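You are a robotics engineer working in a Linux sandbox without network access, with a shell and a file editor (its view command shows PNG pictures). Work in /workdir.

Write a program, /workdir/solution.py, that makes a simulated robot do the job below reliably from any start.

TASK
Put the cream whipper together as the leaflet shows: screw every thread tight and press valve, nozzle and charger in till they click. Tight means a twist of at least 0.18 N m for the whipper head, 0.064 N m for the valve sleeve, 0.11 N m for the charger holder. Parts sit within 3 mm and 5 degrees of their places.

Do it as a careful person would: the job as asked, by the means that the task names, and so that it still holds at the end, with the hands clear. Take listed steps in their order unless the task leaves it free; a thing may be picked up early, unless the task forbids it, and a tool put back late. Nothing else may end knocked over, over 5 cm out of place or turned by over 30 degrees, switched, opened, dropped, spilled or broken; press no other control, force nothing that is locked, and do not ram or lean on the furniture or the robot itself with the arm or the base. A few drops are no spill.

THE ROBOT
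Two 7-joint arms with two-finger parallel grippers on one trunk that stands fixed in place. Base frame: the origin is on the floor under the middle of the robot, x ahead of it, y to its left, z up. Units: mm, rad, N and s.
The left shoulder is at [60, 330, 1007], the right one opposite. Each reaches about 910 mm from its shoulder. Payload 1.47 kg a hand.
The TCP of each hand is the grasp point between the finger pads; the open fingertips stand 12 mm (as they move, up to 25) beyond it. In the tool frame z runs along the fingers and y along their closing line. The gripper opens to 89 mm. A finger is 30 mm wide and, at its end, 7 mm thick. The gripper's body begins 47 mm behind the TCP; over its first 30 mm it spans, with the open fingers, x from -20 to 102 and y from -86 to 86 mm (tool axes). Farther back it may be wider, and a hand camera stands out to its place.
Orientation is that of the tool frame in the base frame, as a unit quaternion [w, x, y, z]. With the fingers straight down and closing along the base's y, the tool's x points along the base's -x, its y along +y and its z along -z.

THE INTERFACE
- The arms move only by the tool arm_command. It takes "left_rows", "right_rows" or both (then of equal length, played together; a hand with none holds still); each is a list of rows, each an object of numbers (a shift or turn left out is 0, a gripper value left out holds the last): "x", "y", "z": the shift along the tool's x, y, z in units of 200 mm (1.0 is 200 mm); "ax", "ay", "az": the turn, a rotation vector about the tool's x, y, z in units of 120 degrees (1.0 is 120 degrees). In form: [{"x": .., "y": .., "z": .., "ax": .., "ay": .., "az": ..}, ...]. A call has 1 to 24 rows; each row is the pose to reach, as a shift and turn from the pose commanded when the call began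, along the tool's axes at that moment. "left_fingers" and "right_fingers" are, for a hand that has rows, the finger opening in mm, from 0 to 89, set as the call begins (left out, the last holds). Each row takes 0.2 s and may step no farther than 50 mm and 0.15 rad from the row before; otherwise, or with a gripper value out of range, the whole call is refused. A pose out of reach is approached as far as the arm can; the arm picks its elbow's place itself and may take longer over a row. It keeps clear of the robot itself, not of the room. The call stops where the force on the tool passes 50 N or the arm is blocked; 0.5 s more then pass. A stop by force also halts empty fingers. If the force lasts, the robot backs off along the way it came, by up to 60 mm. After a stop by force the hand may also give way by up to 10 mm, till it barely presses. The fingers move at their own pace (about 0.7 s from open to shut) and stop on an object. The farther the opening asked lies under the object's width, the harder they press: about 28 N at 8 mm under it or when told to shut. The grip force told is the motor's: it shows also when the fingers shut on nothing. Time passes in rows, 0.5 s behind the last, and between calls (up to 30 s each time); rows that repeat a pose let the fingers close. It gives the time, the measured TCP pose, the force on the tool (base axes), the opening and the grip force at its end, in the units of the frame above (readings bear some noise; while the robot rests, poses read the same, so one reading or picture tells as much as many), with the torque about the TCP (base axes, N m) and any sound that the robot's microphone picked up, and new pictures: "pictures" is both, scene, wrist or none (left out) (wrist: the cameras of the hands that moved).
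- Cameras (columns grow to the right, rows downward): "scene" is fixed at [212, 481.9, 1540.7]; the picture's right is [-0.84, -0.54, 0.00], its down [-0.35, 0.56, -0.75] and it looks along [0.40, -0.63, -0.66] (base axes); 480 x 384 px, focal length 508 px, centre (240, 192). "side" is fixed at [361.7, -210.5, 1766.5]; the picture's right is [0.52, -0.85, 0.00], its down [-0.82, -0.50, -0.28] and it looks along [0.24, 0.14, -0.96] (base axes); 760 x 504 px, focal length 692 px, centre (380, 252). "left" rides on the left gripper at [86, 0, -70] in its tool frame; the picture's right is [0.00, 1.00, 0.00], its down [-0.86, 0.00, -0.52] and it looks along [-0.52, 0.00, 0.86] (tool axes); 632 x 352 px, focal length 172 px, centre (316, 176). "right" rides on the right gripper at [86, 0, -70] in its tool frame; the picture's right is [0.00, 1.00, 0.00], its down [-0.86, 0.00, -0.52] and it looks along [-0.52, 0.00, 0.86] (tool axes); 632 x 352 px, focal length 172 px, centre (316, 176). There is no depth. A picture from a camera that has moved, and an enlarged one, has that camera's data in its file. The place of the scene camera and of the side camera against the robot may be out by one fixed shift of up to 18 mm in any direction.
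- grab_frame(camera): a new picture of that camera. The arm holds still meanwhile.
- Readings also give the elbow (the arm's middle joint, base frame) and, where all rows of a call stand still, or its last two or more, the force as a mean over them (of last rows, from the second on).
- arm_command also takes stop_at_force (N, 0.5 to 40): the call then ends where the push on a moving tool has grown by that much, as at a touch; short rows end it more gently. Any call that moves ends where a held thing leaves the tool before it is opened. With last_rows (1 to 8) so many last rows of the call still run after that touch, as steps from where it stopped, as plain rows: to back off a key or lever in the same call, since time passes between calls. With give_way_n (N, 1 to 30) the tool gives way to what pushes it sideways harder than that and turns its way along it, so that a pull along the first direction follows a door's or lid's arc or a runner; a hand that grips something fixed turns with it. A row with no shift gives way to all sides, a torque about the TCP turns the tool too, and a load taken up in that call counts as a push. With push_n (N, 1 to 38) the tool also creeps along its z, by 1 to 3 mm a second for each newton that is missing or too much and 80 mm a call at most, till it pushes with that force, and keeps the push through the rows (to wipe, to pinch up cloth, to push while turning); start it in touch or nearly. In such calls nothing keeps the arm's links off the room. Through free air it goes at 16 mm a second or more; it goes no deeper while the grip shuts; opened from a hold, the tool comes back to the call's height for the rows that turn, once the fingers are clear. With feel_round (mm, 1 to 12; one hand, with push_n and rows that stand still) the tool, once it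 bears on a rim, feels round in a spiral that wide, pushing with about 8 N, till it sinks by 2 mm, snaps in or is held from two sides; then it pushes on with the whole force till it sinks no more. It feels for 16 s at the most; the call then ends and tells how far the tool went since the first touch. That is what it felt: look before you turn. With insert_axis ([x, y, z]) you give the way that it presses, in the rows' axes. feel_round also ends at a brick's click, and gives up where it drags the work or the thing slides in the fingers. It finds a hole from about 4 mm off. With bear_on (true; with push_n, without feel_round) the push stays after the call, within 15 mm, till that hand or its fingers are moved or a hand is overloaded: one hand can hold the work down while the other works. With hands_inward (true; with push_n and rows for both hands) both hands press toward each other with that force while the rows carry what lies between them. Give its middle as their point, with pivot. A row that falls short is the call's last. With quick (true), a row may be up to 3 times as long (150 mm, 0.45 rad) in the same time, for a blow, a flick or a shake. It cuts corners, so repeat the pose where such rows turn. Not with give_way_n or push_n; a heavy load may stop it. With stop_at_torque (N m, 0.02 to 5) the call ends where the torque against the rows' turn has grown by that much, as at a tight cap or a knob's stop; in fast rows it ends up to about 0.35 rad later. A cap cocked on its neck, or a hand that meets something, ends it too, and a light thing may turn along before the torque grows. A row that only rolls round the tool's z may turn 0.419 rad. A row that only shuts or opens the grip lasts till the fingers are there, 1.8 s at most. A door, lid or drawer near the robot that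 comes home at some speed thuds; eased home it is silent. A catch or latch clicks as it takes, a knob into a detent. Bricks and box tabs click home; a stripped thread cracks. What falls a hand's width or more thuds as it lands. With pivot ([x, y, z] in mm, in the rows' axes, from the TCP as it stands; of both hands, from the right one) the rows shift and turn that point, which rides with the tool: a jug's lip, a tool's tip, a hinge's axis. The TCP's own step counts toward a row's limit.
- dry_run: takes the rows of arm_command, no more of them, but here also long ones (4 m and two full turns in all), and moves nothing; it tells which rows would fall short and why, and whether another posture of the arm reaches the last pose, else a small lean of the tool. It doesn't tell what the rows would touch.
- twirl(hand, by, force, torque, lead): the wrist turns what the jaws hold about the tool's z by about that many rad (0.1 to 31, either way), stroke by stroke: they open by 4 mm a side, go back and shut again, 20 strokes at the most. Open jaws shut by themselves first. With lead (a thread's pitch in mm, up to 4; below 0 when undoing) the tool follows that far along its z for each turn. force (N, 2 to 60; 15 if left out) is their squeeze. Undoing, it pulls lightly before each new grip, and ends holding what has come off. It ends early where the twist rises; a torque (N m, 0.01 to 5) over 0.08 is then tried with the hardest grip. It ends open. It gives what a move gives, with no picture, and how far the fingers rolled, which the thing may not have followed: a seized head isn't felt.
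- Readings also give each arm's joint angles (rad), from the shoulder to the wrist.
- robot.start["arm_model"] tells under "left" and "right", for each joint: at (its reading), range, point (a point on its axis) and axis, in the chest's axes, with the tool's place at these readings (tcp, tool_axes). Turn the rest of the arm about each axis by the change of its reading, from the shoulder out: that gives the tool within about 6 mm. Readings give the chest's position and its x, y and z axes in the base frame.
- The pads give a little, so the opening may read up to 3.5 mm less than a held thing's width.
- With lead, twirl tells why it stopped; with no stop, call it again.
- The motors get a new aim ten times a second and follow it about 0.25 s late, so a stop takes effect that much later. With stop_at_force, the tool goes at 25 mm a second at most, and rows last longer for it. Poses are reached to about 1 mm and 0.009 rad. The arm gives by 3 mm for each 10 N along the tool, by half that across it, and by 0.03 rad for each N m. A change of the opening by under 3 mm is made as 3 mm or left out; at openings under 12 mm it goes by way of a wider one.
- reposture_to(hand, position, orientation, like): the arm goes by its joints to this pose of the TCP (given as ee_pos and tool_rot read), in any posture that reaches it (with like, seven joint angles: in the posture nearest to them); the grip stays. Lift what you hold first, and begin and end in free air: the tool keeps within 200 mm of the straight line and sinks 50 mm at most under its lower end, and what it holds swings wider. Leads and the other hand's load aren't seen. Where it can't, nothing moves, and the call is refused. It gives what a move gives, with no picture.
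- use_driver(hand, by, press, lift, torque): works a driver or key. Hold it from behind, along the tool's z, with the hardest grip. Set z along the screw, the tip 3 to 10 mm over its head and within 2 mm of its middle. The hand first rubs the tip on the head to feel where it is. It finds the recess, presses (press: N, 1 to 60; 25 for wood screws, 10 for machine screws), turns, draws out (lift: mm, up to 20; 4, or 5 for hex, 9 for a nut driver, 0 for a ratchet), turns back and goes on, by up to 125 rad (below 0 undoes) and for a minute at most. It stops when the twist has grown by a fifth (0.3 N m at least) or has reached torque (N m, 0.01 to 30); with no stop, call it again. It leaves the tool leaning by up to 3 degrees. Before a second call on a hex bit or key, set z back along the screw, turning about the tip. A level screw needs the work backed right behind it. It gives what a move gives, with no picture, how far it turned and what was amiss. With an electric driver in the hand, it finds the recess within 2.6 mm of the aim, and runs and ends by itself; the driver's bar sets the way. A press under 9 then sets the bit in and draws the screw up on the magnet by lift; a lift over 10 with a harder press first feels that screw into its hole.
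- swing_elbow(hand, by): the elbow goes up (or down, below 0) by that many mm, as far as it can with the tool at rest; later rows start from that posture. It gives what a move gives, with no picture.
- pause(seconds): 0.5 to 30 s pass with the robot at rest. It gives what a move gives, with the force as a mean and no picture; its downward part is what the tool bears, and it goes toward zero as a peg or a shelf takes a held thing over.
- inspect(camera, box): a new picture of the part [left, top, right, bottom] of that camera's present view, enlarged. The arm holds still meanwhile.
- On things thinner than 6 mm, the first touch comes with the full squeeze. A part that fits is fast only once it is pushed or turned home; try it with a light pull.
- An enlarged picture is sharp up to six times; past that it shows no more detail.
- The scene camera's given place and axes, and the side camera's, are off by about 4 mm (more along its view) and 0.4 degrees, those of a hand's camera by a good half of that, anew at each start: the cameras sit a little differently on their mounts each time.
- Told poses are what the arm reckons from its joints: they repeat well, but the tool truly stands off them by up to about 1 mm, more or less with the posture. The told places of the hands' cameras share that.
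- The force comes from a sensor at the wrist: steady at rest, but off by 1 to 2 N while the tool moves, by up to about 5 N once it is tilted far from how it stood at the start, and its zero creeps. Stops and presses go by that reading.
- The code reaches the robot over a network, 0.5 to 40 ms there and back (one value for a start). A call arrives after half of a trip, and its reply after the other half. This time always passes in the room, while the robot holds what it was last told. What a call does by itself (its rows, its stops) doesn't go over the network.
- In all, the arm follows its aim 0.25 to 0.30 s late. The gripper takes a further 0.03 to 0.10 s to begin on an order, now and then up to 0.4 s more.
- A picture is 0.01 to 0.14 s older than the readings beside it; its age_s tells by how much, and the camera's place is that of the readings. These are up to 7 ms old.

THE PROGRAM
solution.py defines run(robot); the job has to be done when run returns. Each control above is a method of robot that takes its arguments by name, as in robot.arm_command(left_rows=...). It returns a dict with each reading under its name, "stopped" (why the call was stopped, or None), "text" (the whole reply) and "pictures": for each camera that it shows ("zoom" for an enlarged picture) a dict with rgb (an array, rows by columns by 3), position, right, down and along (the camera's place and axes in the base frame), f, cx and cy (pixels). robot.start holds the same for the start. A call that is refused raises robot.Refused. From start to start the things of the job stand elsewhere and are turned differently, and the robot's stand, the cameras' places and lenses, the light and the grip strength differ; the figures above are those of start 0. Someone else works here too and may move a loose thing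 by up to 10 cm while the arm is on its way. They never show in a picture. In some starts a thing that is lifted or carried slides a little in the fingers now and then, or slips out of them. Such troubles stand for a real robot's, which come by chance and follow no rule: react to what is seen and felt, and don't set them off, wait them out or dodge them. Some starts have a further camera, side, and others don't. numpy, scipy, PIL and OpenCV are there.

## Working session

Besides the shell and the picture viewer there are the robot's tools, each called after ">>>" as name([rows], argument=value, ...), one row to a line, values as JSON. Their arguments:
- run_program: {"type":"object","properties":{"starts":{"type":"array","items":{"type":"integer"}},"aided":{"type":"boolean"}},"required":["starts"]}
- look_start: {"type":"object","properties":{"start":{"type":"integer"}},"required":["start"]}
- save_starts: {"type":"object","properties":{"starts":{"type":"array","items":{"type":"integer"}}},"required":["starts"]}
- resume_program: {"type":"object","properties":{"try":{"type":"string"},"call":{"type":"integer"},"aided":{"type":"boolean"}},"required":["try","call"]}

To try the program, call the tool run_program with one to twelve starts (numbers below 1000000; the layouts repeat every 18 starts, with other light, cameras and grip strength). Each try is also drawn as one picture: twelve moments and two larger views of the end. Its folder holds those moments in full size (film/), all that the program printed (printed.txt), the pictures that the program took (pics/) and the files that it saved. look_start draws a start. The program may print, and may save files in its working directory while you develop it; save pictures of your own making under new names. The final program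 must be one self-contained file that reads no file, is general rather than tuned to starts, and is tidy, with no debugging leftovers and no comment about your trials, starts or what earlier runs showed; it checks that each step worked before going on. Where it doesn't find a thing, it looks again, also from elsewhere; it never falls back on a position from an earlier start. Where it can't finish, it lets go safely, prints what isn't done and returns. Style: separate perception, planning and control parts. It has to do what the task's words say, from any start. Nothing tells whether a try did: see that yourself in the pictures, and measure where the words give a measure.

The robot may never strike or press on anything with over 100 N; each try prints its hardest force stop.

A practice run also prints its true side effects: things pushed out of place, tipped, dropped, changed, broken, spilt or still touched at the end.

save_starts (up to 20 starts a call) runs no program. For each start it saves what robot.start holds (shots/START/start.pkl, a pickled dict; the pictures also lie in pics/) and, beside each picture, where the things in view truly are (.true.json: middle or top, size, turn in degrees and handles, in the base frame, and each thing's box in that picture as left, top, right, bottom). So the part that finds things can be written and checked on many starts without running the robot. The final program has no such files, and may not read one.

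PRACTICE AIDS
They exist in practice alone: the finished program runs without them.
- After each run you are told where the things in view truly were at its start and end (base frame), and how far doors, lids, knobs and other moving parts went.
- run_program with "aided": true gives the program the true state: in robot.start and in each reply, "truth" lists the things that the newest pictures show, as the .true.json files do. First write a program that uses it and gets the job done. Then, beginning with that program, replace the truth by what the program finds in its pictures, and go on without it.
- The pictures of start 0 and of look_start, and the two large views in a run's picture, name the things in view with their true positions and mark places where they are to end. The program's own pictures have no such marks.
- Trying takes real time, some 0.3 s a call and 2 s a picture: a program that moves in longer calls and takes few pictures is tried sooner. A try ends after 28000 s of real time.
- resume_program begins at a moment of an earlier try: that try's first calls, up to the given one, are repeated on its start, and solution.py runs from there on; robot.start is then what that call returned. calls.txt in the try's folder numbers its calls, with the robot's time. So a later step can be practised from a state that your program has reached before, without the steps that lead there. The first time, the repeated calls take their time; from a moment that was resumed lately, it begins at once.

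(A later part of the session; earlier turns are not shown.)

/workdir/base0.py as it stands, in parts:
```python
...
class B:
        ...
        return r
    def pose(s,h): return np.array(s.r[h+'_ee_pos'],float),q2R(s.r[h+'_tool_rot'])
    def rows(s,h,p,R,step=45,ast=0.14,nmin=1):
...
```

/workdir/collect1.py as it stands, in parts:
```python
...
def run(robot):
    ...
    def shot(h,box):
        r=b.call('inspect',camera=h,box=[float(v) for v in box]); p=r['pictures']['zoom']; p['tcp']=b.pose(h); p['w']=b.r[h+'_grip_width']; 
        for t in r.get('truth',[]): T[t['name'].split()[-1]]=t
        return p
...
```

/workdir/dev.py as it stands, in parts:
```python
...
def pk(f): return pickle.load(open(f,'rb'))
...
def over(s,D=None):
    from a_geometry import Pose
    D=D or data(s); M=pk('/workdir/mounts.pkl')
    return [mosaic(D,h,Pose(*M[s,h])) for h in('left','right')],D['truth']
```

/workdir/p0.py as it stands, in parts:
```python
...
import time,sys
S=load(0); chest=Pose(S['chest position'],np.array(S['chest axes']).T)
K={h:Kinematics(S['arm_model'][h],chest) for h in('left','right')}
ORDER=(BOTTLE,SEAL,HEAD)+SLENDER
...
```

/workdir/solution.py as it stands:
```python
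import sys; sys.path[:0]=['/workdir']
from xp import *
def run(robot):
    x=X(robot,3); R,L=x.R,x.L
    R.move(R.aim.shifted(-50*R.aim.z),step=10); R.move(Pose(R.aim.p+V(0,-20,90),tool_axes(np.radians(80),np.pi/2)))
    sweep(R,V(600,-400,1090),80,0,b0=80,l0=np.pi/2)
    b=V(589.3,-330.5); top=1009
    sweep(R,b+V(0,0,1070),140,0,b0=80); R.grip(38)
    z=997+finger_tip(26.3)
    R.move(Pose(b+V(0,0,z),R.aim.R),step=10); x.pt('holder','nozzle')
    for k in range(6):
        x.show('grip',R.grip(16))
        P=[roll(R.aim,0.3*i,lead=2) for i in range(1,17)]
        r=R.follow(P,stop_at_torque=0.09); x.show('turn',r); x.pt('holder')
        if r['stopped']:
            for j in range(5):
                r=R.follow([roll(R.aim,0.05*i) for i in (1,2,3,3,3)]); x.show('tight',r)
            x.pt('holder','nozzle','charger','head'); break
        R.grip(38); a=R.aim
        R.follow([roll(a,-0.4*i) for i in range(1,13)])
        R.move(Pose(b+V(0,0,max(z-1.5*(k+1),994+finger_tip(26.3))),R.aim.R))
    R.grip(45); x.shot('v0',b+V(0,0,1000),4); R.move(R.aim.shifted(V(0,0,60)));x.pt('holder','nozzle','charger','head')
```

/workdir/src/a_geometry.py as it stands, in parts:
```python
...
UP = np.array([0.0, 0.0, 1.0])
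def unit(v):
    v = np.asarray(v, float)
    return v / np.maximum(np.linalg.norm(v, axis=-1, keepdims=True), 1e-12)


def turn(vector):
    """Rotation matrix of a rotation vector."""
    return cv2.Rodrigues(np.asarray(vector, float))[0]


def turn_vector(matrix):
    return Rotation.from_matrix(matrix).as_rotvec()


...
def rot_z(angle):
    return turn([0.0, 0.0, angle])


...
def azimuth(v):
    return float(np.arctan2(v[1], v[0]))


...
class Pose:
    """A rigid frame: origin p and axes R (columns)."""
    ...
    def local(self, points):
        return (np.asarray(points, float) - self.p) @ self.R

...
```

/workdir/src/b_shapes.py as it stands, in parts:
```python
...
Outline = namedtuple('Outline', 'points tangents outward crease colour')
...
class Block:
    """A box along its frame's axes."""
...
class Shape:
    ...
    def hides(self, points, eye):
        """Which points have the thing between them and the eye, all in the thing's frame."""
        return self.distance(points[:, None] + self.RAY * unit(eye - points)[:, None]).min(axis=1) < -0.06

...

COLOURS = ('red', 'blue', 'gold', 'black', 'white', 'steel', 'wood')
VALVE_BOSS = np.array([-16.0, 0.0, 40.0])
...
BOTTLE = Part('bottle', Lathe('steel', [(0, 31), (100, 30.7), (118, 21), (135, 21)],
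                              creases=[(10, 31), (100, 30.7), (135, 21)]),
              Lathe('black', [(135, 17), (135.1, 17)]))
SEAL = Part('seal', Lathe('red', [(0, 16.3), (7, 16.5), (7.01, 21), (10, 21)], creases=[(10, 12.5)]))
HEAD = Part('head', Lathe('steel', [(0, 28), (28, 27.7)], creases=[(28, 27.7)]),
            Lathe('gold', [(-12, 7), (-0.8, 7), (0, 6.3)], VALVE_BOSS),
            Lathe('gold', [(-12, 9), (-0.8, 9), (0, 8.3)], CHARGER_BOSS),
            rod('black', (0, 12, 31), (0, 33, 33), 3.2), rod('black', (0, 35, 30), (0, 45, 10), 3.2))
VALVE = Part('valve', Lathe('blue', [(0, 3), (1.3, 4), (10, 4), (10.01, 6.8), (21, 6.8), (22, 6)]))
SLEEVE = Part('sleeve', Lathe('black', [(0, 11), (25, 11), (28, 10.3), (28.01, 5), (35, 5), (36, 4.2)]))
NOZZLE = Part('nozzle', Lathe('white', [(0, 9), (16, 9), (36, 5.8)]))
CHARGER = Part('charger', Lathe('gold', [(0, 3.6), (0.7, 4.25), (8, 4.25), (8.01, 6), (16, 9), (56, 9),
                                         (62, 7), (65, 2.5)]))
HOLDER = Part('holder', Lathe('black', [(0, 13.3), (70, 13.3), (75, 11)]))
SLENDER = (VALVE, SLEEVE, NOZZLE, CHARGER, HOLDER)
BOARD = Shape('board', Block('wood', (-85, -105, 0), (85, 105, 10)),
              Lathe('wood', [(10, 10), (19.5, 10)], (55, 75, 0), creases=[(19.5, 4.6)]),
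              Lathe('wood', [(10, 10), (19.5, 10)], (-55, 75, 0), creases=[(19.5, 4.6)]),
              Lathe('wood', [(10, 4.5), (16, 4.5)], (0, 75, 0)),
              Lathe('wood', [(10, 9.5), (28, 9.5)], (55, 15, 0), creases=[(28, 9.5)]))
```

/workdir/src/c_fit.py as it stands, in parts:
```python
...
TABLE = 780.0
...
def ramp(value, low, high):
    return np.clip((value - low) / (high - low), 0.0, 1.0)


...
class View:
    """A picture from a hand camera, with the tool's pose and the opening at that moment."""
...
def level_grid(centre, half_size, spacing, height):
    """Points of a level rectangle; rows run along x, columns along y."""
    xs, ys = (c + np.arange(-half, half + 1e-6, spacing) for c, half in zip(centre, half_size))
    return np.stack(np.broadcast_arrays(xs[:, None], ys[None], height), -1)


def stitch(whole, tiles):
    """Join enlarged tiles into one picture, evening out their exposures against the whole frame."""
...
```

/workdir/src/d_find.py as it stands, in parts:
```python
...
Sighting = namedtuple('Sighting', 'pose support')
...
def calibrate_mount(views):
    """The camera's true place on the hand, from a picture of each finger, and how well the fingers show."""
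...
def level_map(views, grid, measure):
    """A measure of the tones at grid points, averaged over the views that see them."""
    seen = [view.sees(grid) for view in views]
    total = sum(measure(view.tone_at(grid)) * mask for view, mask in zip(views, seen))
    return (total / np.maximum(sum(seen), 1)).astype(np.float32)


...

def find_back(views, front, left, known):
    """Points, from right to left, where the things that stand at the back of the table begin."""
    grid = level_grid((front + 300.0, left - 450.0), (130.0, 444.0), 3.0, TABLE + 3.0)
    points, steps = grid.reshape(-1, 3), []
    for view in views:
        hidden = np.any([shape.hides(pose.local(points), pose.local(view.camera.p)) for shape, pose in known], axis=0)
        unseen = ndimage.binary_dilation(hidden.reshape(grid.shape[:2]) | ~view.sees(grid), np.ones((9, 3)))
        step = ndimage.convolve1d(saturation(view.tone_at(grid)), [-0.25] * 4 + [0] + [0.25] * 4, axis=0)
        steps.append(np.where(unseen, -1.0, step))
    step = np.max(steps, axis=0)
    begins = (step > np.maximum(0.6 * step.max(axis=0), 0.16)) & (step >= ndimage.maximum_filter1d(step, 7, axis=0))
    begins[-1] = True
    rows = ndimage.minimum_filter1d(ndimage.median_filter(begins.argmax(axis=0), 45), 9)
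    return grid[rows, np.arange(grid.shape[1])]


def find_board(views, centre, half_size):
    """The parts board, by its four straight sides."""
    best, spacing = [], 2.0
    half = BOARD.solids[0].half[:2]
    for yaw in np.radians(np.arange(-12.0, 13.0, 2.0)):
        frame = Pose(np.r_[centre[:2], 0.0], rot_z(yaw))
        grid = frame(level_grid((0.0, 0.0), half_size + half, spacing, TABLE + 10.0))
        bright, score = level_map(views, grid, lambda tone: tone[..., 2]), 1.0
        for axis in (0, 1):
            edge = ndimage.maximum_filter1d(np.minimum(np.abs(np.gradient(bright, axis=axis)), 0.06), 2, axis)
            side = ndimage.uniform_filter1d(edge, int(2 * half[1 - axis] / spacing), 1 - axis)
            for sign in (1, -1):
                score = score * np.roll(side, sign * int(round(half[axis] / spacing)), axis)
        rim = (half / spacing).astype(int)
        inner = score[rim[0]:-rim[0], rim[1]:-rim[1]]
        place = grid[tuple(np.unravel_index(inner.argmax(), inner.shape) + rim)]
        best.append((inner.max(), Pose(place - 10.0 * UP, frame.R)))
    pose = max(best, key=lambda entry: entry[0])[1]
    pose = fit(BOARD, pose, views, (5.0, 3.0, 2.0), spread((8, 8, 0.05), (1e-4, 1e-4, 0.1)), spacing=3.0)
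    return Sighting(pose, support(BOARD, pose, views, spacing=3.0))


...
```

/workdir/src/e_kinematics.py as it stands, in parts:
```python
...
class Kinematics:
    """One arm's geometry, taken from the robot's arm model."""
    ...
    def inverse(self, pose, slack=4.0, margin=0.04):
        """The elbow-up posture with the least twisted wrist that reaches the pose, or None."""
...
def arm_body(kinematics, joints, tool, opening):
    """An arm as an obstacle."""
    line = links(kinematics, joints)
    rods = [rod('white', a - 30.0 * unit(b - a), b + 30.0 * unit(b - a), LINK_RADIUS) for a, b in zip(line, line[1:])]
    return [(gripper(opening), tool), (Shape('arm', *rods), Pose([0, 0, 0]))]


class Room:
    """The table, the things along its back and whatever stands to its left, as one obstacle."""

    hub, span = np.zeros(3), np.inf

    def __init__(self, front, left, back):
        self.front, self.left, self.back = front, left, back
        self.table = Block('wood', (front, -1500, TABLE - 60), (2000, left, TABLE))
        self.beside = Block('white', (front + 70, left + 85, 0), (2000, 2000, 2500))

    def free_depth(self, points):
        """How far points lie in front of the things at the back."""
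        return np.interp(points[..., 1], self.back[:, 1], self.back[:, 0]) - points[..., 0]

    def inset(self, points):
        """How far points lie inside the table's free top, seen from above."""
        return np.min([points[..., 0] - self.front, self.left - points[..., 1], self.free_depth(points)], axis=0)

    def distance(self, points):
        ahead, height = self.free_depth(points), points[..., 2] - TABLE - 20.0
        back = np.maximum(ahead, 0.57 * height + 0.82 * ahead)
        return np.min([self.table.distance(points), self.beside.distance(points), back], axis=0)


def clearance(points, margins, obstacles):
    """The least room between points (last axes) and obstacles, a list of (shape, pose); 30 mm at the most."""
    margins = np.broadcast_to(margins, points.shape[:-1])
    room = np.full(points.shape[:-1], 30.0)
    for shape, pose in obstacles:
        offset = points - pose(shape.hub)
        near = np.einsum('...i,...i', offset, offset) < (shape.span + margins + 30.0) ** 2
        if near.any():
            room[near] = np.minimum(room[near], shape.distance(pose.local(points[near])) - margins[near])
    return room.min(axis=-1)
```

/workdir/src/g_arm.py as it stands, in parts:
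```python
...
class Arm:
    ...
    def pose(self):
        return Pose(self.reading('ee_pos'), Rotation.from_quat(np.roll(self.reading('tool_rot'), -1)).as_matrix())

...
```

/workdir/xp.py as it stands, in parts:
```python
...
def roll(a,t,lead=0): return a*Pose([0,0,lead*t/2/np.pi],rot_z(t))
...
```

View /workdir/view/a.png

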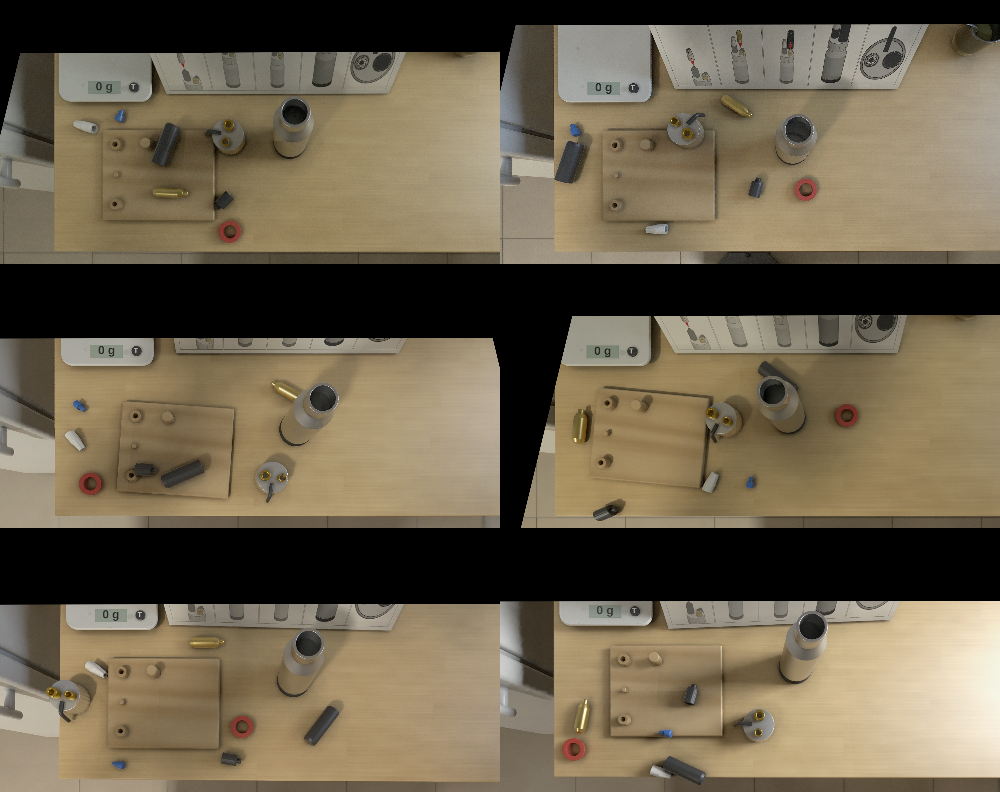

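```bash
cd /workdir; python - <<'E'
import re
p='src/d_find.py'; s=open(p).read()
a=s.index('def find_back('); b=s.index('def find_board(')
s=s[:a]+'''def find_grey_edge(views, centre, half_size, length):
    """The frame at the middle of a straight stretch along which the wood gives way to something grey behind it."""
    best, spacing = [], 2.0
    for yaw in np.radians(np.arange(-8.0, 8.5, 1.0)):
        grid = Pose(np.r_[centre, 0.0], rot_z(yaw))(level_grid((0.0, 0.0), half_size, spacing, TABLE + 3.0))
        grey = ramp(-level_map(views, grid, saturation), 0.05, 0.3)
        step = ndimage.convolve1d(grey, [1.0] * 5 + [0.0] + [-1.0] * 5, axis=0, mode='nearest')
        score = ndimage.uniform_filter1d(step, int(length / spacing), axis=1, mode='constant')
        place = grid[np.unravel_index(score.argmax(), score.shape)]
        best.append((score.max() / 5.0, Pose(place - 3.0 * UP, rot_z(yaw))))
    return Sighting(*max(best, key=lambda entry: entry[0])[::-1])


def find_back_row(views, front, left):
    """Sightings of the front edges of the scale and of the leaflet, which stands to its right."""
    leaflet = find_grey_edge(views, (front + 300.0, left - 450.0), (90.0, 320.0), 2 * LEAFLET_HALF_WIDTH)
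    end = leaflet.pose.p[1] + LEAFLET_HALF_WIDTH
    scale = find_grey_edge(views, (front + 300.0, (left + end) / 2), (90.0, max(left - end, 40.0) / 2), 150.0)
    return scale, leaflet


'''+s[b:]
open(p,'w').write(s)
p='src/b_shapes.py'; s=open(p).read()
s=s.rstrip('\n')+'''
SCALE = Block('white', (0, -92, 0), (225, 92, 21))
LEAFLET_HALF_WIDTH = 210.0
'''
open(p,'w').write(s)
E
cat > /tmp/t2.py <<'E'
import sys; sys.path.insert(0,'/workdir')
from dev import *
from d_find import *
for s in range(18):
    V,T=over(s); sc=pk(f'view/scene{s}.pkl'); f,l=sc['front'],sc['left']
    print(s,' | '.join('u%.0f v%.0f yaw%.0f s%.2f'%(g.pose.p[0]-f,l-g.pose.p[1],np.degrees(azimuth(g.pose.R[:,0])),g.support) for g in find_back_row(V,f,l)))
E
python /tmp/t2.py; ls runs | tail -22; ls runs/024_start3
```

```text
0 u288 v104 yaw0 s1.00 | u304 v426 yaw0 s0.88
1 u286 v108 yaw0 s1.00 | u298 v444 yaw1 s0.76
2 u286 v104 yaw0 s0.68 | u310 v442 yaw0 s0.80
3 u288 v110 yaw0 s0.98 | u310 v446 yaw0 s0.79
4 u292 v108 yaw0 s1.00 | u312 v428 yaw0 s0.90
5 u286 v102 yaw-1 s1.00 | u310 v444 yaw0 s0.89
6 u290 v102 yaw-1 s1.00 | u299 v430 yaw-3 s0.92
7 u286 v102 yaw0 s0.89 | u292 v434 yaw0 s0.92
8 u290 v106 yaw-1 s0.95 | u308 v446 yaw-1 s0.80
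9 u286 v110 yaw0 s1.00 | u310 v442 yaw0 s0.95
10 u288 v104 yaw0 s1.00 | u310 v444 yaw0 s0.96
11 u286 v100 yaw0 s1.00 | u310 v442 yaw0 s0.99
12 u290 v102 yaw0 s0.99 | u304 v448 yaw1 s0.97
13 u288 v112 yaw0 s1.00 | u292 v424 yaw-1 s0.72
14 u288 v104 yaw0 s0.99 | u302 v434 yaw0 s0.97
15 u288 v108 yaw0 s1.00 | u312 v442 yaw0 s0.88
16 u294 v106 yaw0 s0.99 | u297 v434 yaw3 s0.68
17 u286 v104 yaw0 s1.00 | u310 v444 yaw0 s0.99
009_start3
010_start3
011_start3
012_start3
013_start3
014_start3
015_start3
016_start3
017_start3
018_start3
019_start3
020_start3
021_start3
022_start3
023_start3
024_start3
025_start3
026_start3
027_start3
028_start3
029_start3
030_start3
c.pkl
c.png
calls.txt
film
film.png
pics
printed.txt
solution.py
v0.pkl
v0.png
v1.pkl
v1.png
v2.pkl
v2.png
v3.pkl
v3.png
```

```bash
cd /workdir/runs; for r in 019 020 021 022; do echo "== $r"; cat ${r}_start3/solution.py | tail -n +3; done 2>/dev/null | cut -c1-220 | head -120; echo; cut -c1-250 022_start3/printed.txt | head -40
```

```text
== 019
def run(robot):
    x=X(robot,3); R,L=x.R,x.L; boss=V(587.5,-334.8,940)
    x.show('down',R.move(R.aim.shifted([0,0,-12]),step=1.0,stop_at_force=3)); x.pt('valve','head','bottle'); x.shot('v1',boss,5)
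    r=R.follow([R.aim],push_n=12,feel_round=3,insert_axis=[-1,0,0]); x.show('feel',r); print(r['text'][-600:]); x.pt('valve','head','bottle'); x.shot('v2',boss,5)
    x.show('rest',R.call('pause',seconds=0.5))
    x.show('open',R.grip(30)); x.pt('valve'); x.shot('v3',boss,5)
== 020
def run(robot):
    x=X(robot,3); R,L=x.R,x.L; boss=V(588,-335,940)
    leave(x); R.reposture(Pose(V(650,-250,1080),tool_axes(0)))
    fetch(x,V(593,11),-90,11,5,790,boss+V(0,0,12+18+5)); x.pt('sleeve','valve'); x.shot('v0',boss+V(0,0,15),5)
    x.show('down',R.move(R.aim.shifted([0,0,-30]),step=2,stop_at_force=3)); x.pt('sleeve','head','bottle'); x.shot('v1',boss+V(0,0,15),5)
    r=R.follow([R.aim],push_n=6,feel_round=3,insert_axis=[-1,0,0]); x.show('feel',r);  x.pt('sleeve','head','bottle'); x.shot('v2',boss+V(0,0,15),5)
    x.show('open',R.grip(36)); x.pt('sleeve'); x.shot('v3',boss+V(0,0,15),5)
    leave(x); x.pt('sleeve')
    x.show('top',R.reposture(Pose(boss+V(0,0,110),tool_axes(0))))
== 021
def run(robot):
    x=X(robot,3); R,L=x.R,x.L; boss=V(588,-335,940)
    leave(x); R.reposture(Pose(V(650,-250,1080),tool_axes(0)))
    fetch(x,V(593,11),-90,11,5,790,boss+V(0,0,12+18+5)); x.pt('sleeve','valve'); x.shot('v0',boss+V(0,0,15),5)
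    x.show('down',R.move(R.aim.shifted([0,0,-30]),step=2,stop_at_force=3)); x.pt('sleeve','head','bottle'); x.shot('v1',boss+V(0,0,15),5)
    r=R.follow([R.aim],push_n=6,feel_round=3,insert_axis=[-1,0,0]); x.show('feel',r);  x.pt('sleeve','head','bottle'); x.shot('v2',boss+V(0,0,15),5)
    x.show('open',R.grip(36)); x.pt('sleeve'); x.shot('v3',boss+V(0,0,15),5)
    leave(x); x.pt('sleeve')
    x.show('top',R.reposture(Pose(boss+V(0,0,110),tool_axes(0))))
== 022
def run(robot):
    x=X(robot,3); R,L=x.R,x.L; boss=V(588,-335,940)
    R.move(Pose(V(588,-335,974),tool_axes(0)),fingers=32)
    x.shot('v0',boss+V(0,0,15),5)
    for k in range(6):
        r=R.call('twirl',hand='right',by=3.14,force=15,torque=0.1,lead=2); x.show('twirl',r); print(r['text'].split('chest axes')[1][50:]); x.pt('sleeve','head')
        if r['stopped']: break

twirl t 231.8 [ 587.9 -335.5  972.7] z [-0.01 -0.   -1.  ] az -0.00 F [ 0.5  0.  -0.1] T [-0.01, 0.09, -0.01] w 32.8 0.1 | None | {'fingers rolled': 3.142, 'strokes': 3}
0]]
stops so far: 1, the hardest at 50 N
fingers rolled: 3.142
strokes: 3
  truth sleeve ([588.0, -335.0, 950.0], 1.0, 0, [932.0, 968.0]) {}
  truth head ([582.0, -318.0, 920.0], 80.0, 0, [900.0, 940.0]) {}
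twirl t 248.8 [ 588.5 -334.3  971.6] z [-0.01 -0.01 -1.  ] az -0.00 F [ 0.3  0.6 -0.3] T [-0.09, 0.06, 0.0] w 32.8 0.1 | None | {'fingers rolled': 3.142, 'strokes': 3}
0]]
stops so far: 1, the hardest at 50 N
fingers rolled: 3.142
strokes: 3
  truth sleeve ([588.0, -335.0, 949.0], -179.0, 0, [931.0, 967.0]) {}
  truth head ([582.0, -318.0, 920.0], 80.0, 0, [900.0, 940.0]) {}
twirl t 265.7 [ 588.6 -334.2  970.7] z [-0.01 -0.01 -1.  ] az -0.00 F [ 0.3 -0.1 -0.4] T [0.01, 0.03, 0.0] w 32.8 0.0 | None | {'fingers rolled': 3.142, 'strokes': 3}
0]]
stops so far: 1, the hardest at 50 N
fingers rolled: 3.142
strokes: 3
  truth sleeve ([588.0, -335.0, 948.0], 1.0, 0, [930.0, 966.0]) {}
  truth head ([582.0, -317.0, 920.0], 80.0, 0, [900.0, 940.0]) {}
twirl t 282.4 [ 587.7 -333.9  969.8] z [-0.   -0.02 -1.  ] az -0.01 F [ 0.3  0.  -0.2] T [-0.01, 0.05, 0.0] w 32.8 0.1 | None | {'fingers rolled': 3.142, 'strokes': 3}
0]]
stops so far: 1, the hardest at 50 N
fingers rolled: 3.142
strokes: 3
  truth sleeve ([588.0, -335.0, 948.0], -178.0, 0, [930.0, 966.0]) {}
  truth head ([582.0, -317.0, 920.0], 80.0, 0, [900.0, 940.0]) {}
twirl t 299.3 [ 587.6 -334.   968.9] z [-0.   -0.02 -1.  ] az -0.01 F [ 0.7  0.3 -0.6] T [-0.06, 0.11, 0.0] w 33.9 0.1 | None | {'fingers rolled': 3.142, 'strokes': 3}
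0]]
stops so far: 1, the hardest at 50 N
fingers rolled: 3.142
strokes: 3
  truth sleeve ([588.0, -335.0, 947.0], 3.0, 0, [929.0, 965.0]) {}
  truth head ([582.0, -317.0, 920.0], 80.0, 0, [900.0, 940.0]) {}
twirl t 322.5 [ 588.1 -334.1  968.2] z [-0.01 -0.02 -1.  ] az 0.02 F [ 0.4 -0.2 -0.7] T [0.03, 0.08, 0.01] w 32.8 0.0 | the twist at the wrist rose to the torque asked for | {'fingers rolled': 2.81, 'strokes': 4}
0]]
stops so far: 1, the hardest at 50 N
fingers rolled: 2.81
strokes: 4
```

```bash
cd /workdir/runs; for r in 015 016 017 ; do echo "== $r"; cat ${r}_start3/solution.py | tail -n +3; done 2>/dev/null | cut -c1-240 | head -60; echo; cut -c1-200 016_start3/printed.txt | tail -32; cut -c1-200 017_start3/printed.txt | head -24
```

```text
== 015
def roll(a,t,lead=0): return a*Pose([0,0,lead*t/2/np.pi],rot_z(t))
def run(robot):
    x=X(robot,3); R,L=x.R,x.L
    R.grip(89); x.pt('head','bottle'); b=np.array(x.T['bottle']['centre']); b[2]=0
    a=Pose(b+[0,0,900+12+21.8],tool_axes(np.radians(84)))
    R.move(a); x.show('grip',R.grip(45)); x.pt('head','bottle')
    a=a.shifted([0,0,-9]); x.show('push',R.move(a,step=3))
    for k in range(16):
        a=roll(a,0.1)
        r=R.follow([a]*3)
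        x.show('turn',r); x.pt('head','bottle')
== 016
def run(robot):
    x=X(robot,3); R,L=x.R,x.L; T=x.truth()
    b=V(711,-235); Rv=tool_axes(1.2)
    R.reposture(Pose(b+[0,0,1000],Rv)); R.move(Pose(b+[0,0,923],Rv),fingers=70); R.grip(30)
    R.move(Pose(b+[0,0,933],Rv)); R.move(Pose(SITE+[0,0,933],Rv)); R.move(Pose(SITE+[0,0,920],Rv),stop_at_force=2); R.grip(70); R.move(Pose(SITE+[0,0,1020],Rv))
    pick(x,L,V(618,160),-110,11); put(x,L,V(595,10),-90,11,790)
    pick(x,L,V(671,179),139,9); put(x,L,V(655,20),90,9,790)
    x.pt('sleeve','charger','bottle')
    Rl=tool_axes(np.radians(-40),np.radians(70),np.pi); b=V(*x.T['bottle']['centre'][:2],872)
    g=Pose(b-8*Rl[:,2],Rl); L.grip(89)
    x.show('L pre',L.reposture(g.shifted(V(0,0,70)-70*Rl[:,2])),L)
    x.show('L in',L.move(g.shifted(-60*Rl[:,2])),L)
    x.show('L in',L.move(g,stop_at_force=5),L)
    x.show('L grip',L.grip(45),L); x.pt('bottle')
    cv2.imwrite('l0.png',L.call('grab_frame',camera='left')['pictures']['left']['rgb'][:,:,::-1])
    site=V(*x.T['bottle']['centre'][:2]); mid=V(690,-260)
    s=V(662,-58); Rv=tool_axes(np.pi/2)
    x.show('above',R.reposture(Pose(s+[0,0,930],Rv)))
    R.move(Pose(s+[0,0,793.5+24.8],Rv),fingers=54); R.grip(26)
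    R.move(Pose(s+[0,0,860],Rv)); Rv=tool_axes(0); R.move(Pose(mid+[0,0,860],Rv)); R.move(Pose(mid+[0,0,955],Rv))
    x.show('near',R.move(Pose(site+[0,0,950],Rv)))
    x.show('down',R.move(Pose(site+[0,0,930],Rv),step=2,stop_at_force=2))
    R.grip(54); R.move(Pose(site+[0,0,1000],Rv)); x.pt('seal','bottle')
    h=V(673,-138); Rh=tool_axes(0.0)
    R.move(Pose(h+[0,0,1000],Rh)); R.move(Pose(h+[0,0,780+8+21.8],Rh),fingers=72); R.grip(45)
    R.move(Pose(h+[0,0,825],Rh)); R.move(Pose(mid+[0,0,825],Rh)); R.move(Pose(mid+[0,0,960],Rh))
    x.show('near',R.move(Pose(site+[0,0,956],Rh)))
    x.show('down',R.move(Pose(site+[0,0,920],Rh),step=2,stop_at_force=5)); x.pt('head','bottle','seal')
== 017
def run(robot):
    x=X(robot,3); R,L=x.R,x.L
    R.aim=Pose(V(590,-319,938.5),tool_axes(0))
    done=False
    for stroke in range(8):
        a=R.aim; total=np.pi/2 if stroke==0 else np.pi; n=int(total/0.2)
        r=R.follow([roll(a,total*j/n,3) for j in range(1,n+1)],stop_at_torque=0.12)
        x.show('turn',r); x.pt('head','bottle')
        if r['stopped']: break
        a=R.aim; R.grip(89); R.move(R.aim.shifted([0,0,12])); b=R.aim
        R.follow([roll(b,-np.pi*j/8) for j in range(1,9)]); R.move(roll(a,-np.pi)); x.show('grip',R.grip(45))
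    x.show('rest',R.call('pause',seconds=0.5))
    for k in range(10):
        x.show('turn',R.follow([roll(R.aim,0.05)]*3)); x.pt('head','bottle')

above t 12.4 [617.8 159.5 896.4] z [-0.  0. -1.] az -1.92 F [ 0.2 -0.2  0.3] T [0.02, 0.02, 0.0] w 88.8 0.0 | None | {}
grip t 14.5 [618.3 160.7 806.3] z [-0. -0. -1.] az -1.92 F [ 0.4 -0.1  0.6] T [0.01, 0.02, 0.01] w 21.3 23.3 | None | {}
lift t 15.4 [617.9 159.7 852. ] z [-0. -0. -1.] az -1.92 F [ 0.2 -0.1  0.1] T [0.01, 0.04, 0.0] w 21.3 23.2 | None | {}
down t 17.9 [593.3  11.1 816.2] z [-0.01  0.   -1.  ] az -1.57 F [0.4 0.  0.9] T [-0.01, 0.01, 0.0] w 21.3 23.5 | stopped in row 1 (left hand): the force on the tool passed its limit at 50 N (the read
above t 25.2 [670.7 179.4 896.4] z [ 0. -0. -1.] az 2.43 F [0.3 0.1 0. ] T [-0.03, 0.05, 0.0] w 33.6 0.1 | None | {'stops so far': '1, the hardest at 50 N'}
grip t 27.5 [670.7 179.1 806.8] z [-0.  0. -1.] az 2.43 F [0.3 0.1 0. ] T [-0.02, 0.06, 0.0] w 17.6 25.8 | None | {'stops so far': '1, the hardest at 50 N'}
lift t 28.4 [670.7 178.4 851.7] z [-0.  0. -1.] az 2.43 F [ 0.   0.4 -0.3] T [-0.07, 0.0, 0.0] w 17.6 25.9 | None | {'stops so far': '1, the hardest at 50 N'}
down t 31.2 [655.9  20.2 817.2] z [ 0.  0. -1.] az 1.57 F [ 0.4  0.1 -0.2] T [0.0, 0.06, -0.01] w 6.7 0.1 | None | {'stops so far': '1, the hardest at 50 N'}
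  truth sleeve ([593.0, 11.0, 801.0], 0.0, 90, [788.0, 814.0]) {}
  truth charger ([683.0, 89.0, 799.0], 19.0, 90, [788.0, 810.0]) {}
  truth bottle ([590.0, -319.0, 847.0], -111.0, 0, [780.0, 915.0]) {}
L pre t 37.5 [ 533.9 -271.8  969.1] z [ 0.72 -0.6  -0.34] az 2.45 F [ 1.  -0.2  0.1] T [0.03, 0.12, -0.05] w 88.8 0.1 | None | {'stops so far': '1, the hardest at 50 N'}
L in t 38.6 [ 540.8 -277.7  895. ] z [ 0.72 -0.6  -0.34] az 2.45 F [-0.1  0.  -0.2] T [0.01, 0.05, 0.01] w 88.8 0.1 | None | {'stops so far': '1, the hardest at 50 N'}
L in t 41.6 [ 584.1 -314.2  875.2] z [ 0.72 -0.6  -0.35] az 2.44 F [ 0.4 -0.2 -0.1] T [0.02, 0.07, 0.0] w 88.8 0.0 | None | {'stops so far': '1, the hardest at 50 N'}
L grip t 42.8 [ 583.8 -314.5  875.4] z [ 0.72 -0.6  -0.34] az 2.45 F [-1.  -1.3  0.8] T [0.01, 0.12, 0.0] w 61.6 27.3 | None | {'stops so far': '1, the hardest at 50 N'}
  truth bottle ([590.0, -319.0, 848.0], -111.0, 0, [780.0, 915.0]) {}
above t 44.2 [661.9 -57.1 929.4] z [-0.01 -0.   -1.  ] az 1.57 F [0.5 0.4 0. ] T [-0.05, 0.07, 0.0] w 69.7 0.1 | None | {'stops so far': '1, the hardest at 50 N'}
near t 53.3 [ 590.1 -318.6  950.2] z [ 0.  0. -1.] az -0.00 F [ 0.3  0.2 -0.2] T [-0.02, 0.03, 0.0] w 26.9 2.7 | None | {'stops so far': '1, the hardest at 50 N'}
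down t 55.2 [ 589.5 -318.7  940.3] z [ 0.  0. -1.] az -0.00 F [0.  0.1 0.8] T [-0.04, 0.04, 0.0] w 26.9 3.0 | stopped in row 7 (right hand): the force on the tool changed by as much as was asked; the 
  truth seal ([590.0, -320.0, 913.0], 44.0, 0, [908.0, 918.0]) {}
  truth bottle ([590.0, -319.0, 848.0], -111.0, 0, [780.0, 915.0]) {}
near t 66.9 [ 590.4 -319.3  955.9] z [-0. -0. -1.] az 0.01 F [ 0.3 -0.1 -1.1] T [0.03, 0.05, 0.0] w 56.8 28.3 | None | {'stops so far': '1, the hardest at 50 N'}
down t 69.7 [ 590.2 -318.8  938.5] z [ 0. -0. -1.] az 0.01 F [-0.1  0.2  0. ] T [-0.01, 0.02, 0.01] w 56.8 28.0 | stopped in row 11 (right hand): the force on the tool changed by as much as was asked;
  truth head ([582.0, -319.0, 929.0], 89.0, 0, [909.0, 949.0]) {}
  truth bottle ([590.0, -319.0, 848.0], -111.0, 0, [780.0, 915.0]) {}
  truth seal ([590.0, -320.0, 913.0], 44.0, 0, [908.0, 918.0]) {}
turn t 71.7 [ 590.6 -318.8  937.7] z [-0. -0. -1.] az -1.56 F [ 0.1  2.1 -0.5] T [0.06, 0.06, 0.04] w 56.8 28.0 | None | {}
  truth head ([591.0, -310.0, 928.0], -1.0, 0, [908.0, 948.0]) {}
  truth bottle ([590.0, -319.0, 848.0], -111.0, 0, [780.0, 915.0]) {}
grip t 77.7 [ 590.5 -319.1  938.1] z [ 0. -0. -1.] az 1.57 F [0.  0.5 0.2] T [-0.05, -0.02, 0.0] w 56.8 28.2 | None | {}
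turn t 81.3 [ 590.4 -318.7  936.5] z [-0. -0. -1.] az -1.57 F [-0.6  0.8  3.1] T [0.03, 0.26, 0.01] w 56.8 27.7 | None | {}
  truth head ([590.0, -328.0, 927.0], 179.0, 0, [907.0, 947.0]) {}
  truth bottle ([590.0, -319.0, 848.0], -111.0, 0, [780.0, 915.0]) {}
grip t 87.4 [ 590.5 -319.6  935.8] z [ 0. -0. -1.] az 1.58 F [0.  0.1 0.2] T [-0.04, 0.11, 0.01] w 56.8 28.2 | None | {}
turn t 91.0 [ 590.8 -318.5  934.4] z [-0.  0. -1.] az -1.57 F [-0.9  2.9  0. ] T [0.04, 0.05, 0.04] w 56.8 28.0 | None | {}
  truth head ([591.0, -310.0, 925.0], -1.0, 0, [905.0, 945.0]) {}
  truth bottle ([590.0, -319.0, 848.0], -111.0, 0, [780.0, 915.0]) {}
grip t 97.1 [ 590.2 -319.7  934.9] z [ 0. -0. -1.] az 1.58 F [ 0.8 -0.1  0.4] T [0.03, 0.02, 0.01] w 56.8 27.7 | None | {}
turn t 100.6 [ 590.5 -318.2  933.4] z [-0. -0. -1.] az -1.57 F [-0.3  2.   0.6] T [0.05, 0.08, -0.03] w 56.8 27.9 | None | {}
  truth head ([590.0, -328.0, 924.0], 179.0, 0, [904.0, 944.0]) {}
  truth bottle ([590.0, -319.0, 848.0], -111.0, 0, [780.0, 915.0]) {}
grip t 106.7 [ 590.3 -319.3  933.4] z [ 0. -0. -1.] az 1.57 F [0.6 0.1 0.1] T [0.01, 0.01, 0.0] w 56.8 28.2 | None | {}
turn t 110.2 [ 590.4 -318.5  931.9] z [-0.  0. -1.] az -1.57 F [-0.1  2.5 -0.2] T [0.0, 0.2, 0.02] w 56.8 28.0 | None | {}
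  truth head ([591.0, -310.0, 922.0], -1.0, 0, [902.0, 942.0]) {}
  truth bottle ([590.0, -319.0, 848.0], -111.0, 0, [780.0, 915.0]) {}
grip t 116.4 [ 590.4 -319.4  931.4] z [ 0. -0. -1.] az 1.58 F [ 0.5  0.1 -0.4] T [0.0, 0.07, -0.01] w 56.8 28.0 | None | {}
turn t 120.0 [ 590.6 -318.5  929.9] z [-0.  0. -1.] az -1.57 F [0.5 2.9 0.2] T [0.07, 0.04, 0.02] w 56.8 28.0 | None | {}
  truth head ([590.0, -328.0, 921.0], 179.0, 0, [901.0, 941.0]) {}
  truth bottle ([590.0, -319.0, 848.0], -111.0, 0, [780.0, 915.0]) {}
grip t 126.0 [ 590.3 -319.4  930.3] z [ 0.  0. -1.] az 1.57 F [-0.5  0.   0.4] T [0.02, 0.13, 0.02] w 56.8 28.1 | None | {}
```

```bash
cd /workdir; ls runs/024_start3/pics | head -5; cat runs/024_start3/pics/*.json | head -c 700; echo; head -5 runs/024_start3/calls.txt | cut -c1-300; cat runs/*/printed.txt | grep -o "| [a-z][^|]*|" | sed 's/row [0-9]*/row N/' | cut -c1-170 | sort | uniq -c | sort -rn | head; grep -h "heard" runs/*/printed.txt | cut -c1-400 | tail -4; df -h /workdir | tail -1; du -sh runs
```

```text
260_scene.json
260_scene.png
264_scene.json
264_scene.png
274_scene.json
{"position": [13.9, 855.3, 2127.9], "right": [-0.8582, -0.5132, 0.0], "down": [-0.3734, 0.6244, -0.686], "along": [0.3521, -0.5888, -0.7276], "f": 527.5, "cx": 240.0, "cy": 192.0, "age_s": 0.087}{"position": [13.9, 855.3, 2127.9], "right": [-0.8582, -0.5132, 0.0], "down": [-0.3734, 0.6244, -0.686], "along": [0.3521, -0.5888, -0.7276], "f": 527.5, "cx": 240.0, "cy": 192.0, "age_s": 0.098}{"position": [13.9, 855.3, 2127.9], "right": [-0.8582, -0.5132, 0.0], "down": [-0.3734, 0.6244, -0.686], "along": [0.3521, -0.5888, -0.7276], "f": 527.5, "cx": 240.0, "cy": 192.0, "age_s": 0.069}{"position": [13.9, 855.3, 2127.9], "right": [-0.8582, -0.5132, 0.0], "down": [-0.3734, 0.6244, -0.686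], "along": [
1 0.1 s grab_frame
2 2.4 s reposture_to
3 3.5 s arm_command
4 4.7 s arm_command
5 5.5 s arm_command
      6 | stopped in row N (right hand): the force on the tool changed by as much as was asked; the commanded pose now lies on the row's line, as far along as t |
      5 | stopped in row N (right hand): the force on the tool changed by as much as was asked; the commanded pose now lies on the row's line, as far along as  |
      3 | stopped in row N (right hand): it sank and bears again, or is held from two sides; the commanded pose is now the measured one |
      2 | stopped in row N (right hand): the torque grew by the amount asked; the commanded pose is now the measured one |
      2 | stopped in row N (right hand): the held thing left the tool; the commanded pose is now the measured one |
      1 | the twist at the wrist rose to the torque asked for |
      1 | stopped in row N (right hand): the force on the tool changed by as much as was asked; the commanded pose now lies on the row's line, as far along as the tool got |
      1 | stopped in row N (left hand): the force on the tool passed its limit at 50 N (the readings are from after the stop); the commanded pose is now the mea |
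feel t 161.5 [ 584.8 -353.5  955.1] z [0.17 0.98 0.03] az -1.91 F [0.6 0.4 0.2] T [0.1, -0.04, -0.05] w 13.2 26.4 | stopped in row 1 (right hand): it sank and bears again, or is held from two sides; the commanded pose is now the measured one | {'the right tool went since the first touch': [0.4, 0.0, -6.7], 'heard': 'snap'}
heard: snap
feel t 399.8 [ 580.7 -317.3  971.8] z [0.17 0.98 0.04] az -1.88 F [-0.3  0.2 -0.6] T [0.05, -0.01, 0.01] w 16.5 23.6 | stopped in row 1 (right hand): it sank and bears again, or is held from two sides; the commanded pose is now the measured one | {'the right tool went since the first touch': [0.5, -0.1, -6.6], 'heard': 'snap'}
feel t 435.4 [ 584.8 -355.2  972.7] z [0.16 0.98 0.1 ] az -1.84 F [0.4 0.6 0.8] T [-0.01, 0.0, 0.06] w 17.6 24.9 | stopped in row 1 (right hand): it sank and bears again, or is held from two sides; the commanded pose is now the measured one | {'the right tool went since the first touch': [-1.2, -1.5, -7.3], 'heard': 'snap'}
/dev/vda        252G  2.7G   79G   4% /
1.2G	runs
```

```bash
cd /workdir; python - <<'E'
p='src/e_kinematics.py'; s=open(p).read()
a=s.index('class Room:'); b=s.index('def clearance(')
s=s[:a]+'''class Room:
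    """The table, the scale and the leaflet along its back and whatever stands to its left, as one obstacle."""

    hub, span = np.zeros(3), np.inf

    def __init__(self, front, left, scale, leaflet):
        self.front, self.left, self.scale, self.leaflet = front, left, scale, leaflet
        self.table = Block('wood', (front, -1500, TABLE - 60), (2000, left, TABLE))
        self.beside = Block('white', (front + 70, left + 85, 0), (2000, 2000, 2500))

    def back_row(self, points):
        depth, across, height = np.moveaxis(self.leaflet.local(points) + [3.0, 0.0, -20.0], -1, 0)
        leaflet = np.max([-depth, 0.57 * height - 0.82 * depth, across - LEAFLET_HALF_WIDTH - 25.0], axis=0)
        return np.minimum(SCALE.distance(self.scale.local(points)), leaflet)

    def inset(self, points):
        """How far points lie inside the table's free top, seen from above."""
        low = points[..., :3] * [1, 1, 0] + (TABLE + 5.0) * UP
        return np.min([low[..., 0] - self.front, self.left - low[..., 1], self.back_row(low)], axis=0)

    def distance(self, points):
        return np.min([self.table.distance(points), self.beside.distance(points), self.back_row(points)], axis=0)


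'''+s[b:]
open(p,'w').write(s)
p='src/b_shapes.py'; s=open(p).read()
s=s.replace("SCALE = Block('white', (0, -92, 0), (225, 92, 21))","SCALE = Block('white', (-3, -92, 0), (225, 92, 21))")
s=s.replace('''COLOURS = (''','''class Assembly:
    """Parts joined into one body; members are (part, pose in the body's frame) pairs."""

    def __init__(self, members):
        self.members, self.middle = members, members[-1][1].p * UP

    def outline(self, pose, eye, spacing):
        pieces = []
        for part, place in self.members:
            outline = part.outline(pose * place, eye, spacing)
            for other, other_place in self.members:
                if other is not part and len(outline.points):
                    frame = pose * other_place
                    shown = ~other.hides(frame.local(outline.points), frame.local(eye))
                    outline = Outline(*(column[shown] for column in outline))
            pieces.append(outline)
        return Outline(*map(np.concatenate, zip(*pieces)))


COLOURS = (''')
s=s.replace('''SLENDER = (VALVE, SLEEVE, NOZZLE, CHARGER, HOLDER)
''','''SLENDER = (VALVE, SLEEVE, NOZZLE, CHARGER, HOLDER)
PARTS = (BOTTLE, SEAL, HEAD) + SLENDER

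# Where each part ends in the whipper's frame, and how far above that it first meets its mate.
Seat = namedtuple('Seat', 'place entry')
SEATS = {BOTTLE: Seat(Pose([0, 0, 0]), 0.0), SEAL: Seat(Pose([0, 0, 128]), 7.0), HEAD: Seat(Pose([0, 0, 120]), 18.0),
         VALVE: Seat(Pose([-16, 0, 150]), 10.0), SLEEVE: Seat(Pose([-16, 0, 148]), 24.0),
         NOZZLE: Seat(Pose([-16, 0, 176]), 8.0), CHARGER: Seat(Pose([15, 0, 152]), 8.0),
         HOLDER: Seat(Pose([15, 0, 148]), 69.0)}

''')
open(p,'w').write(s)
E
cat > src/g_arm.py <<'E'
from f_plan import *
# ---8<---
# ============================================================================ control: one arm

class Setback(Exception):
    """A step went wrong in a way that a fresh look and another try may mend."""


class Arm:
    """Moves one arm to absolute poses and takes pictures with its hand camera."""

    def __init__(self, robot, side, readings):
        self.robot, self.side, self.readings = robot, side, readings
        chest = Pose(readings['chest position'], np.array(readings['chest axes']).T)
        self.kinematics = Kinematics(readings['arm_model'][side], chest)
        self.mount, self.wood = CAMERA_MOUNT, None
        self.aim, self.load = self.pose, None

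    def reading(self, name):
        return np.array(self.readings[f'{self.side}_{name}'], float)

    @property
    def pose(self):
        return Pose(self.reading('ee_pos'), Rotation.from_quat(np.roll(self.reading('tool_rot'), -1)).as_matrix())

    @property
    def opening(self):
        return float(self.reading('grip_width'))

    @property
    def joints(self):
        return self.reading('joint angles')

    def body(self):
        return arm_body(self.kinematics, self.joints, self.pose, self.opening)

    def call(self, name, **arguments):
        try:
            reply = getattr(self.robot, name)(**arguments)
        except self.robot.Refused as reason:
            raise Setback(f'{name} was refused: {reason}') from None
        self.readings.update(reply)
        if 'crack' in str(reply.get('heard')):
            print('A thread was heard to crack.')
        return reply

    # ------------------------------------------------------------------------ moving

    def follow(self, poses, fingers=None, **options):
        """Play poses as the rows of one call."""
        start, rows = self.aim, []
        for pose in poses:
            step = start.inverse() * pose
            values = np.r_[step.p / 200.0, turn_vector(step.R) / np.radians(120.0)]
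            rows.append(dict(zip(('x', 'y', 'z', 'ax', 'ay', 'az'), values.tolist())))
        options[f'{self.side}_rows'] = rows
        if fingers is not None:
            options[f'{self.side}_fingers'] = float(np.clip(fingers, 0.0, 89.0))
        reply = self.call('arm_command', **options)
        self.aim = poses[-1]
        strayed = np.linalg.norm(self.aim.p - self.pose.p) > 1.8 + 0.4 * np.linalg.norm(self.reading('force'))
        if "on the row's line" in str(reply['stopped']):
            way = unit(self.aim.p - start.p)
            self.aim = Pose(start.p + (self.pose.p - start.p) @ way * way, self.aim.R)
        elif reply['stopped'] or 'push_n' in options or strayed:
            self.aim = self.pose
        return reply

    def play(self, poses, fingers=None, **options):
        """Play any number of poses, until a stop."""
        for first in range(0, len(poses), 24):
            reply = self.follow(poses[first:first + 24], fingers, **options)
            if reply['stopped']:
                break
        return reply

    def move(self, goal, step=25.0, fingers=None, **options):
        """Go straight to a pose."""
        start, twist = self.aim, turn_vector(goal.R @ self.aim.R.T)
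        count = int(np.ceil(max(np.linalg.norm(goal.p - start.p) / step, np.linalg.norm(twist) / 0.14, 1.0)))
        shares = np.arange(1, count + 1) / count
        return self.play([Pose(start.p + k * (goal.p - start.p), turn(k * twist) @ start.R) for k in shares],
                         fingers, **options)

    def go(self, goal, step=25.0, fingers=None):
        """Go straight to a pose through free air."""
        self.expect_free(self.move(goal, step, fingers))

    def expect_free(self, reply):
        if reply['stopped']:
            raise Setback(reply['stopped'].split(';')[0])

    def go_exactly(self, goal, step=25.0):
        """Go straight to a pose through free air, and take out what the reading still lacks."""
        self.go(goal, step)
        for _ in range(2):
            if np.linalg.norm(goal.p - self.pose.p) > 0.45 or np.linalg.norm(turn_vector(goal.R @ self.pose.R.T)) > 0.012:
                self.aim = self.pose
                self.go(goal)

    def touch(self, goal, force=4.0, step=2.0):
        """Creep toward a pose until something is felt; gives the distance that is left."""
        reply = self.move(goal, step, stop_at_force=force)
        if reply['stopped'] and 'as much as was asked' not in reply['stopped']:
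            self.expect_free(reply)
        return float(np.linalg.norm(goal.p - self.aim.p))

    def reposture(self, goal):
        """Go to a pose by the joints, ending with the elbow up."""
        joints = self.kinematics.inverse(goal)
        if joints is None:
            raise Setback('a pose is out of reach')
        reply = self.call('reposture_to', hand=self.side, position=goal.p.tolist(), like=joints.tolist(),
                          orientation=np.roll(Rotation.from_matrix(goal.R).as_quat(), 1).tolist())
        self.aim = self.pose if reply['stopped'] else goal
        self.expect_free(reply)

    def grip(self, opening):
        return self.follow([self.aim], opening)

    def spread(self, opening):
        """Set the empty fingers; small changes go by way of a wider opening."""
        if 0.6 < abs(self.opening - opening) < 3.5:
            self.grip(opening + 7.0 if opening < 80.0 else opening - 7.0)
        if abs(self.opening - opening) > 0.6:
            self.grip(opening)

    def twist(self):
        """The torque that resists a clockwise turn about the vertical, as a mean of several readings."""
        return float(np.mean([self.call('pause', seconds=0.5)[f'{self.side}_ft_torque'][2] for _ in range(3)]))

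    # ------------------------------------------------------------------------ looking

    def picture(self, box):
        return self.call('inspect', camera=self.side, box=[float(edge) for edge in box])['pictures']['zoom']

    def view(self, picture):
        return View(picture, self.pose.p, self.opening, self.mount, self.wood)

    def look(self, point, field=260.0):
        """An enlarged picture centred on a point, about field mm wide there."""
        q = (self.pose * self.mount).local(point)
        half = FRAME_SIZE / np.clip(FRAME_SIZE[0] * np.linalg.norm(q) / (FOCAL_LENGTH * field), 1.0, 6.0) / 2
        centre = np.clip(FRAME_SIZE / 2 + FOCAL_LENGTH * q[:2] / max(q[2], 1.0), half, FRAME_SIZE - half)
        return self.view(self.picture(np.r_[centre - half, centre + half]))

    def panorama(self):
        """The upper middle of the camera's view, joined from nine enlarged pictures."""
        size = FRAME_SIZE / 4.4
        corners = [np.array([FRAME_SIZE[0] / 2 + (i - 1.5) * size[0], j * size[1]]) for j in range(3) for i in range(3)]
        whole = self.picture(np.r_[0, 0, FRAME_SIZE])
        return self.view(stitch(whole, [self.picture(np.r_[corner, corner + size]) for corner in corners]))

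    def calibrate(self):
        """Learn the camera's colour cast from the table ahead and its place from the open fingers."""
        self.spread(89.0)
        self.mount, self.wood = CAMERA_MOUNT, None
        self.wood = self.view(self.picture(np.r_[0, 0, FRAME_SIZE])).wood
        views = [self.look(self.pose([0.0, side * 44.5, 5.0]), 112.0) for side in (1, -1)]
        self.mount, share = calibrate_mount(views)
        return share > 0.6
E
```

```text
(no output)
```

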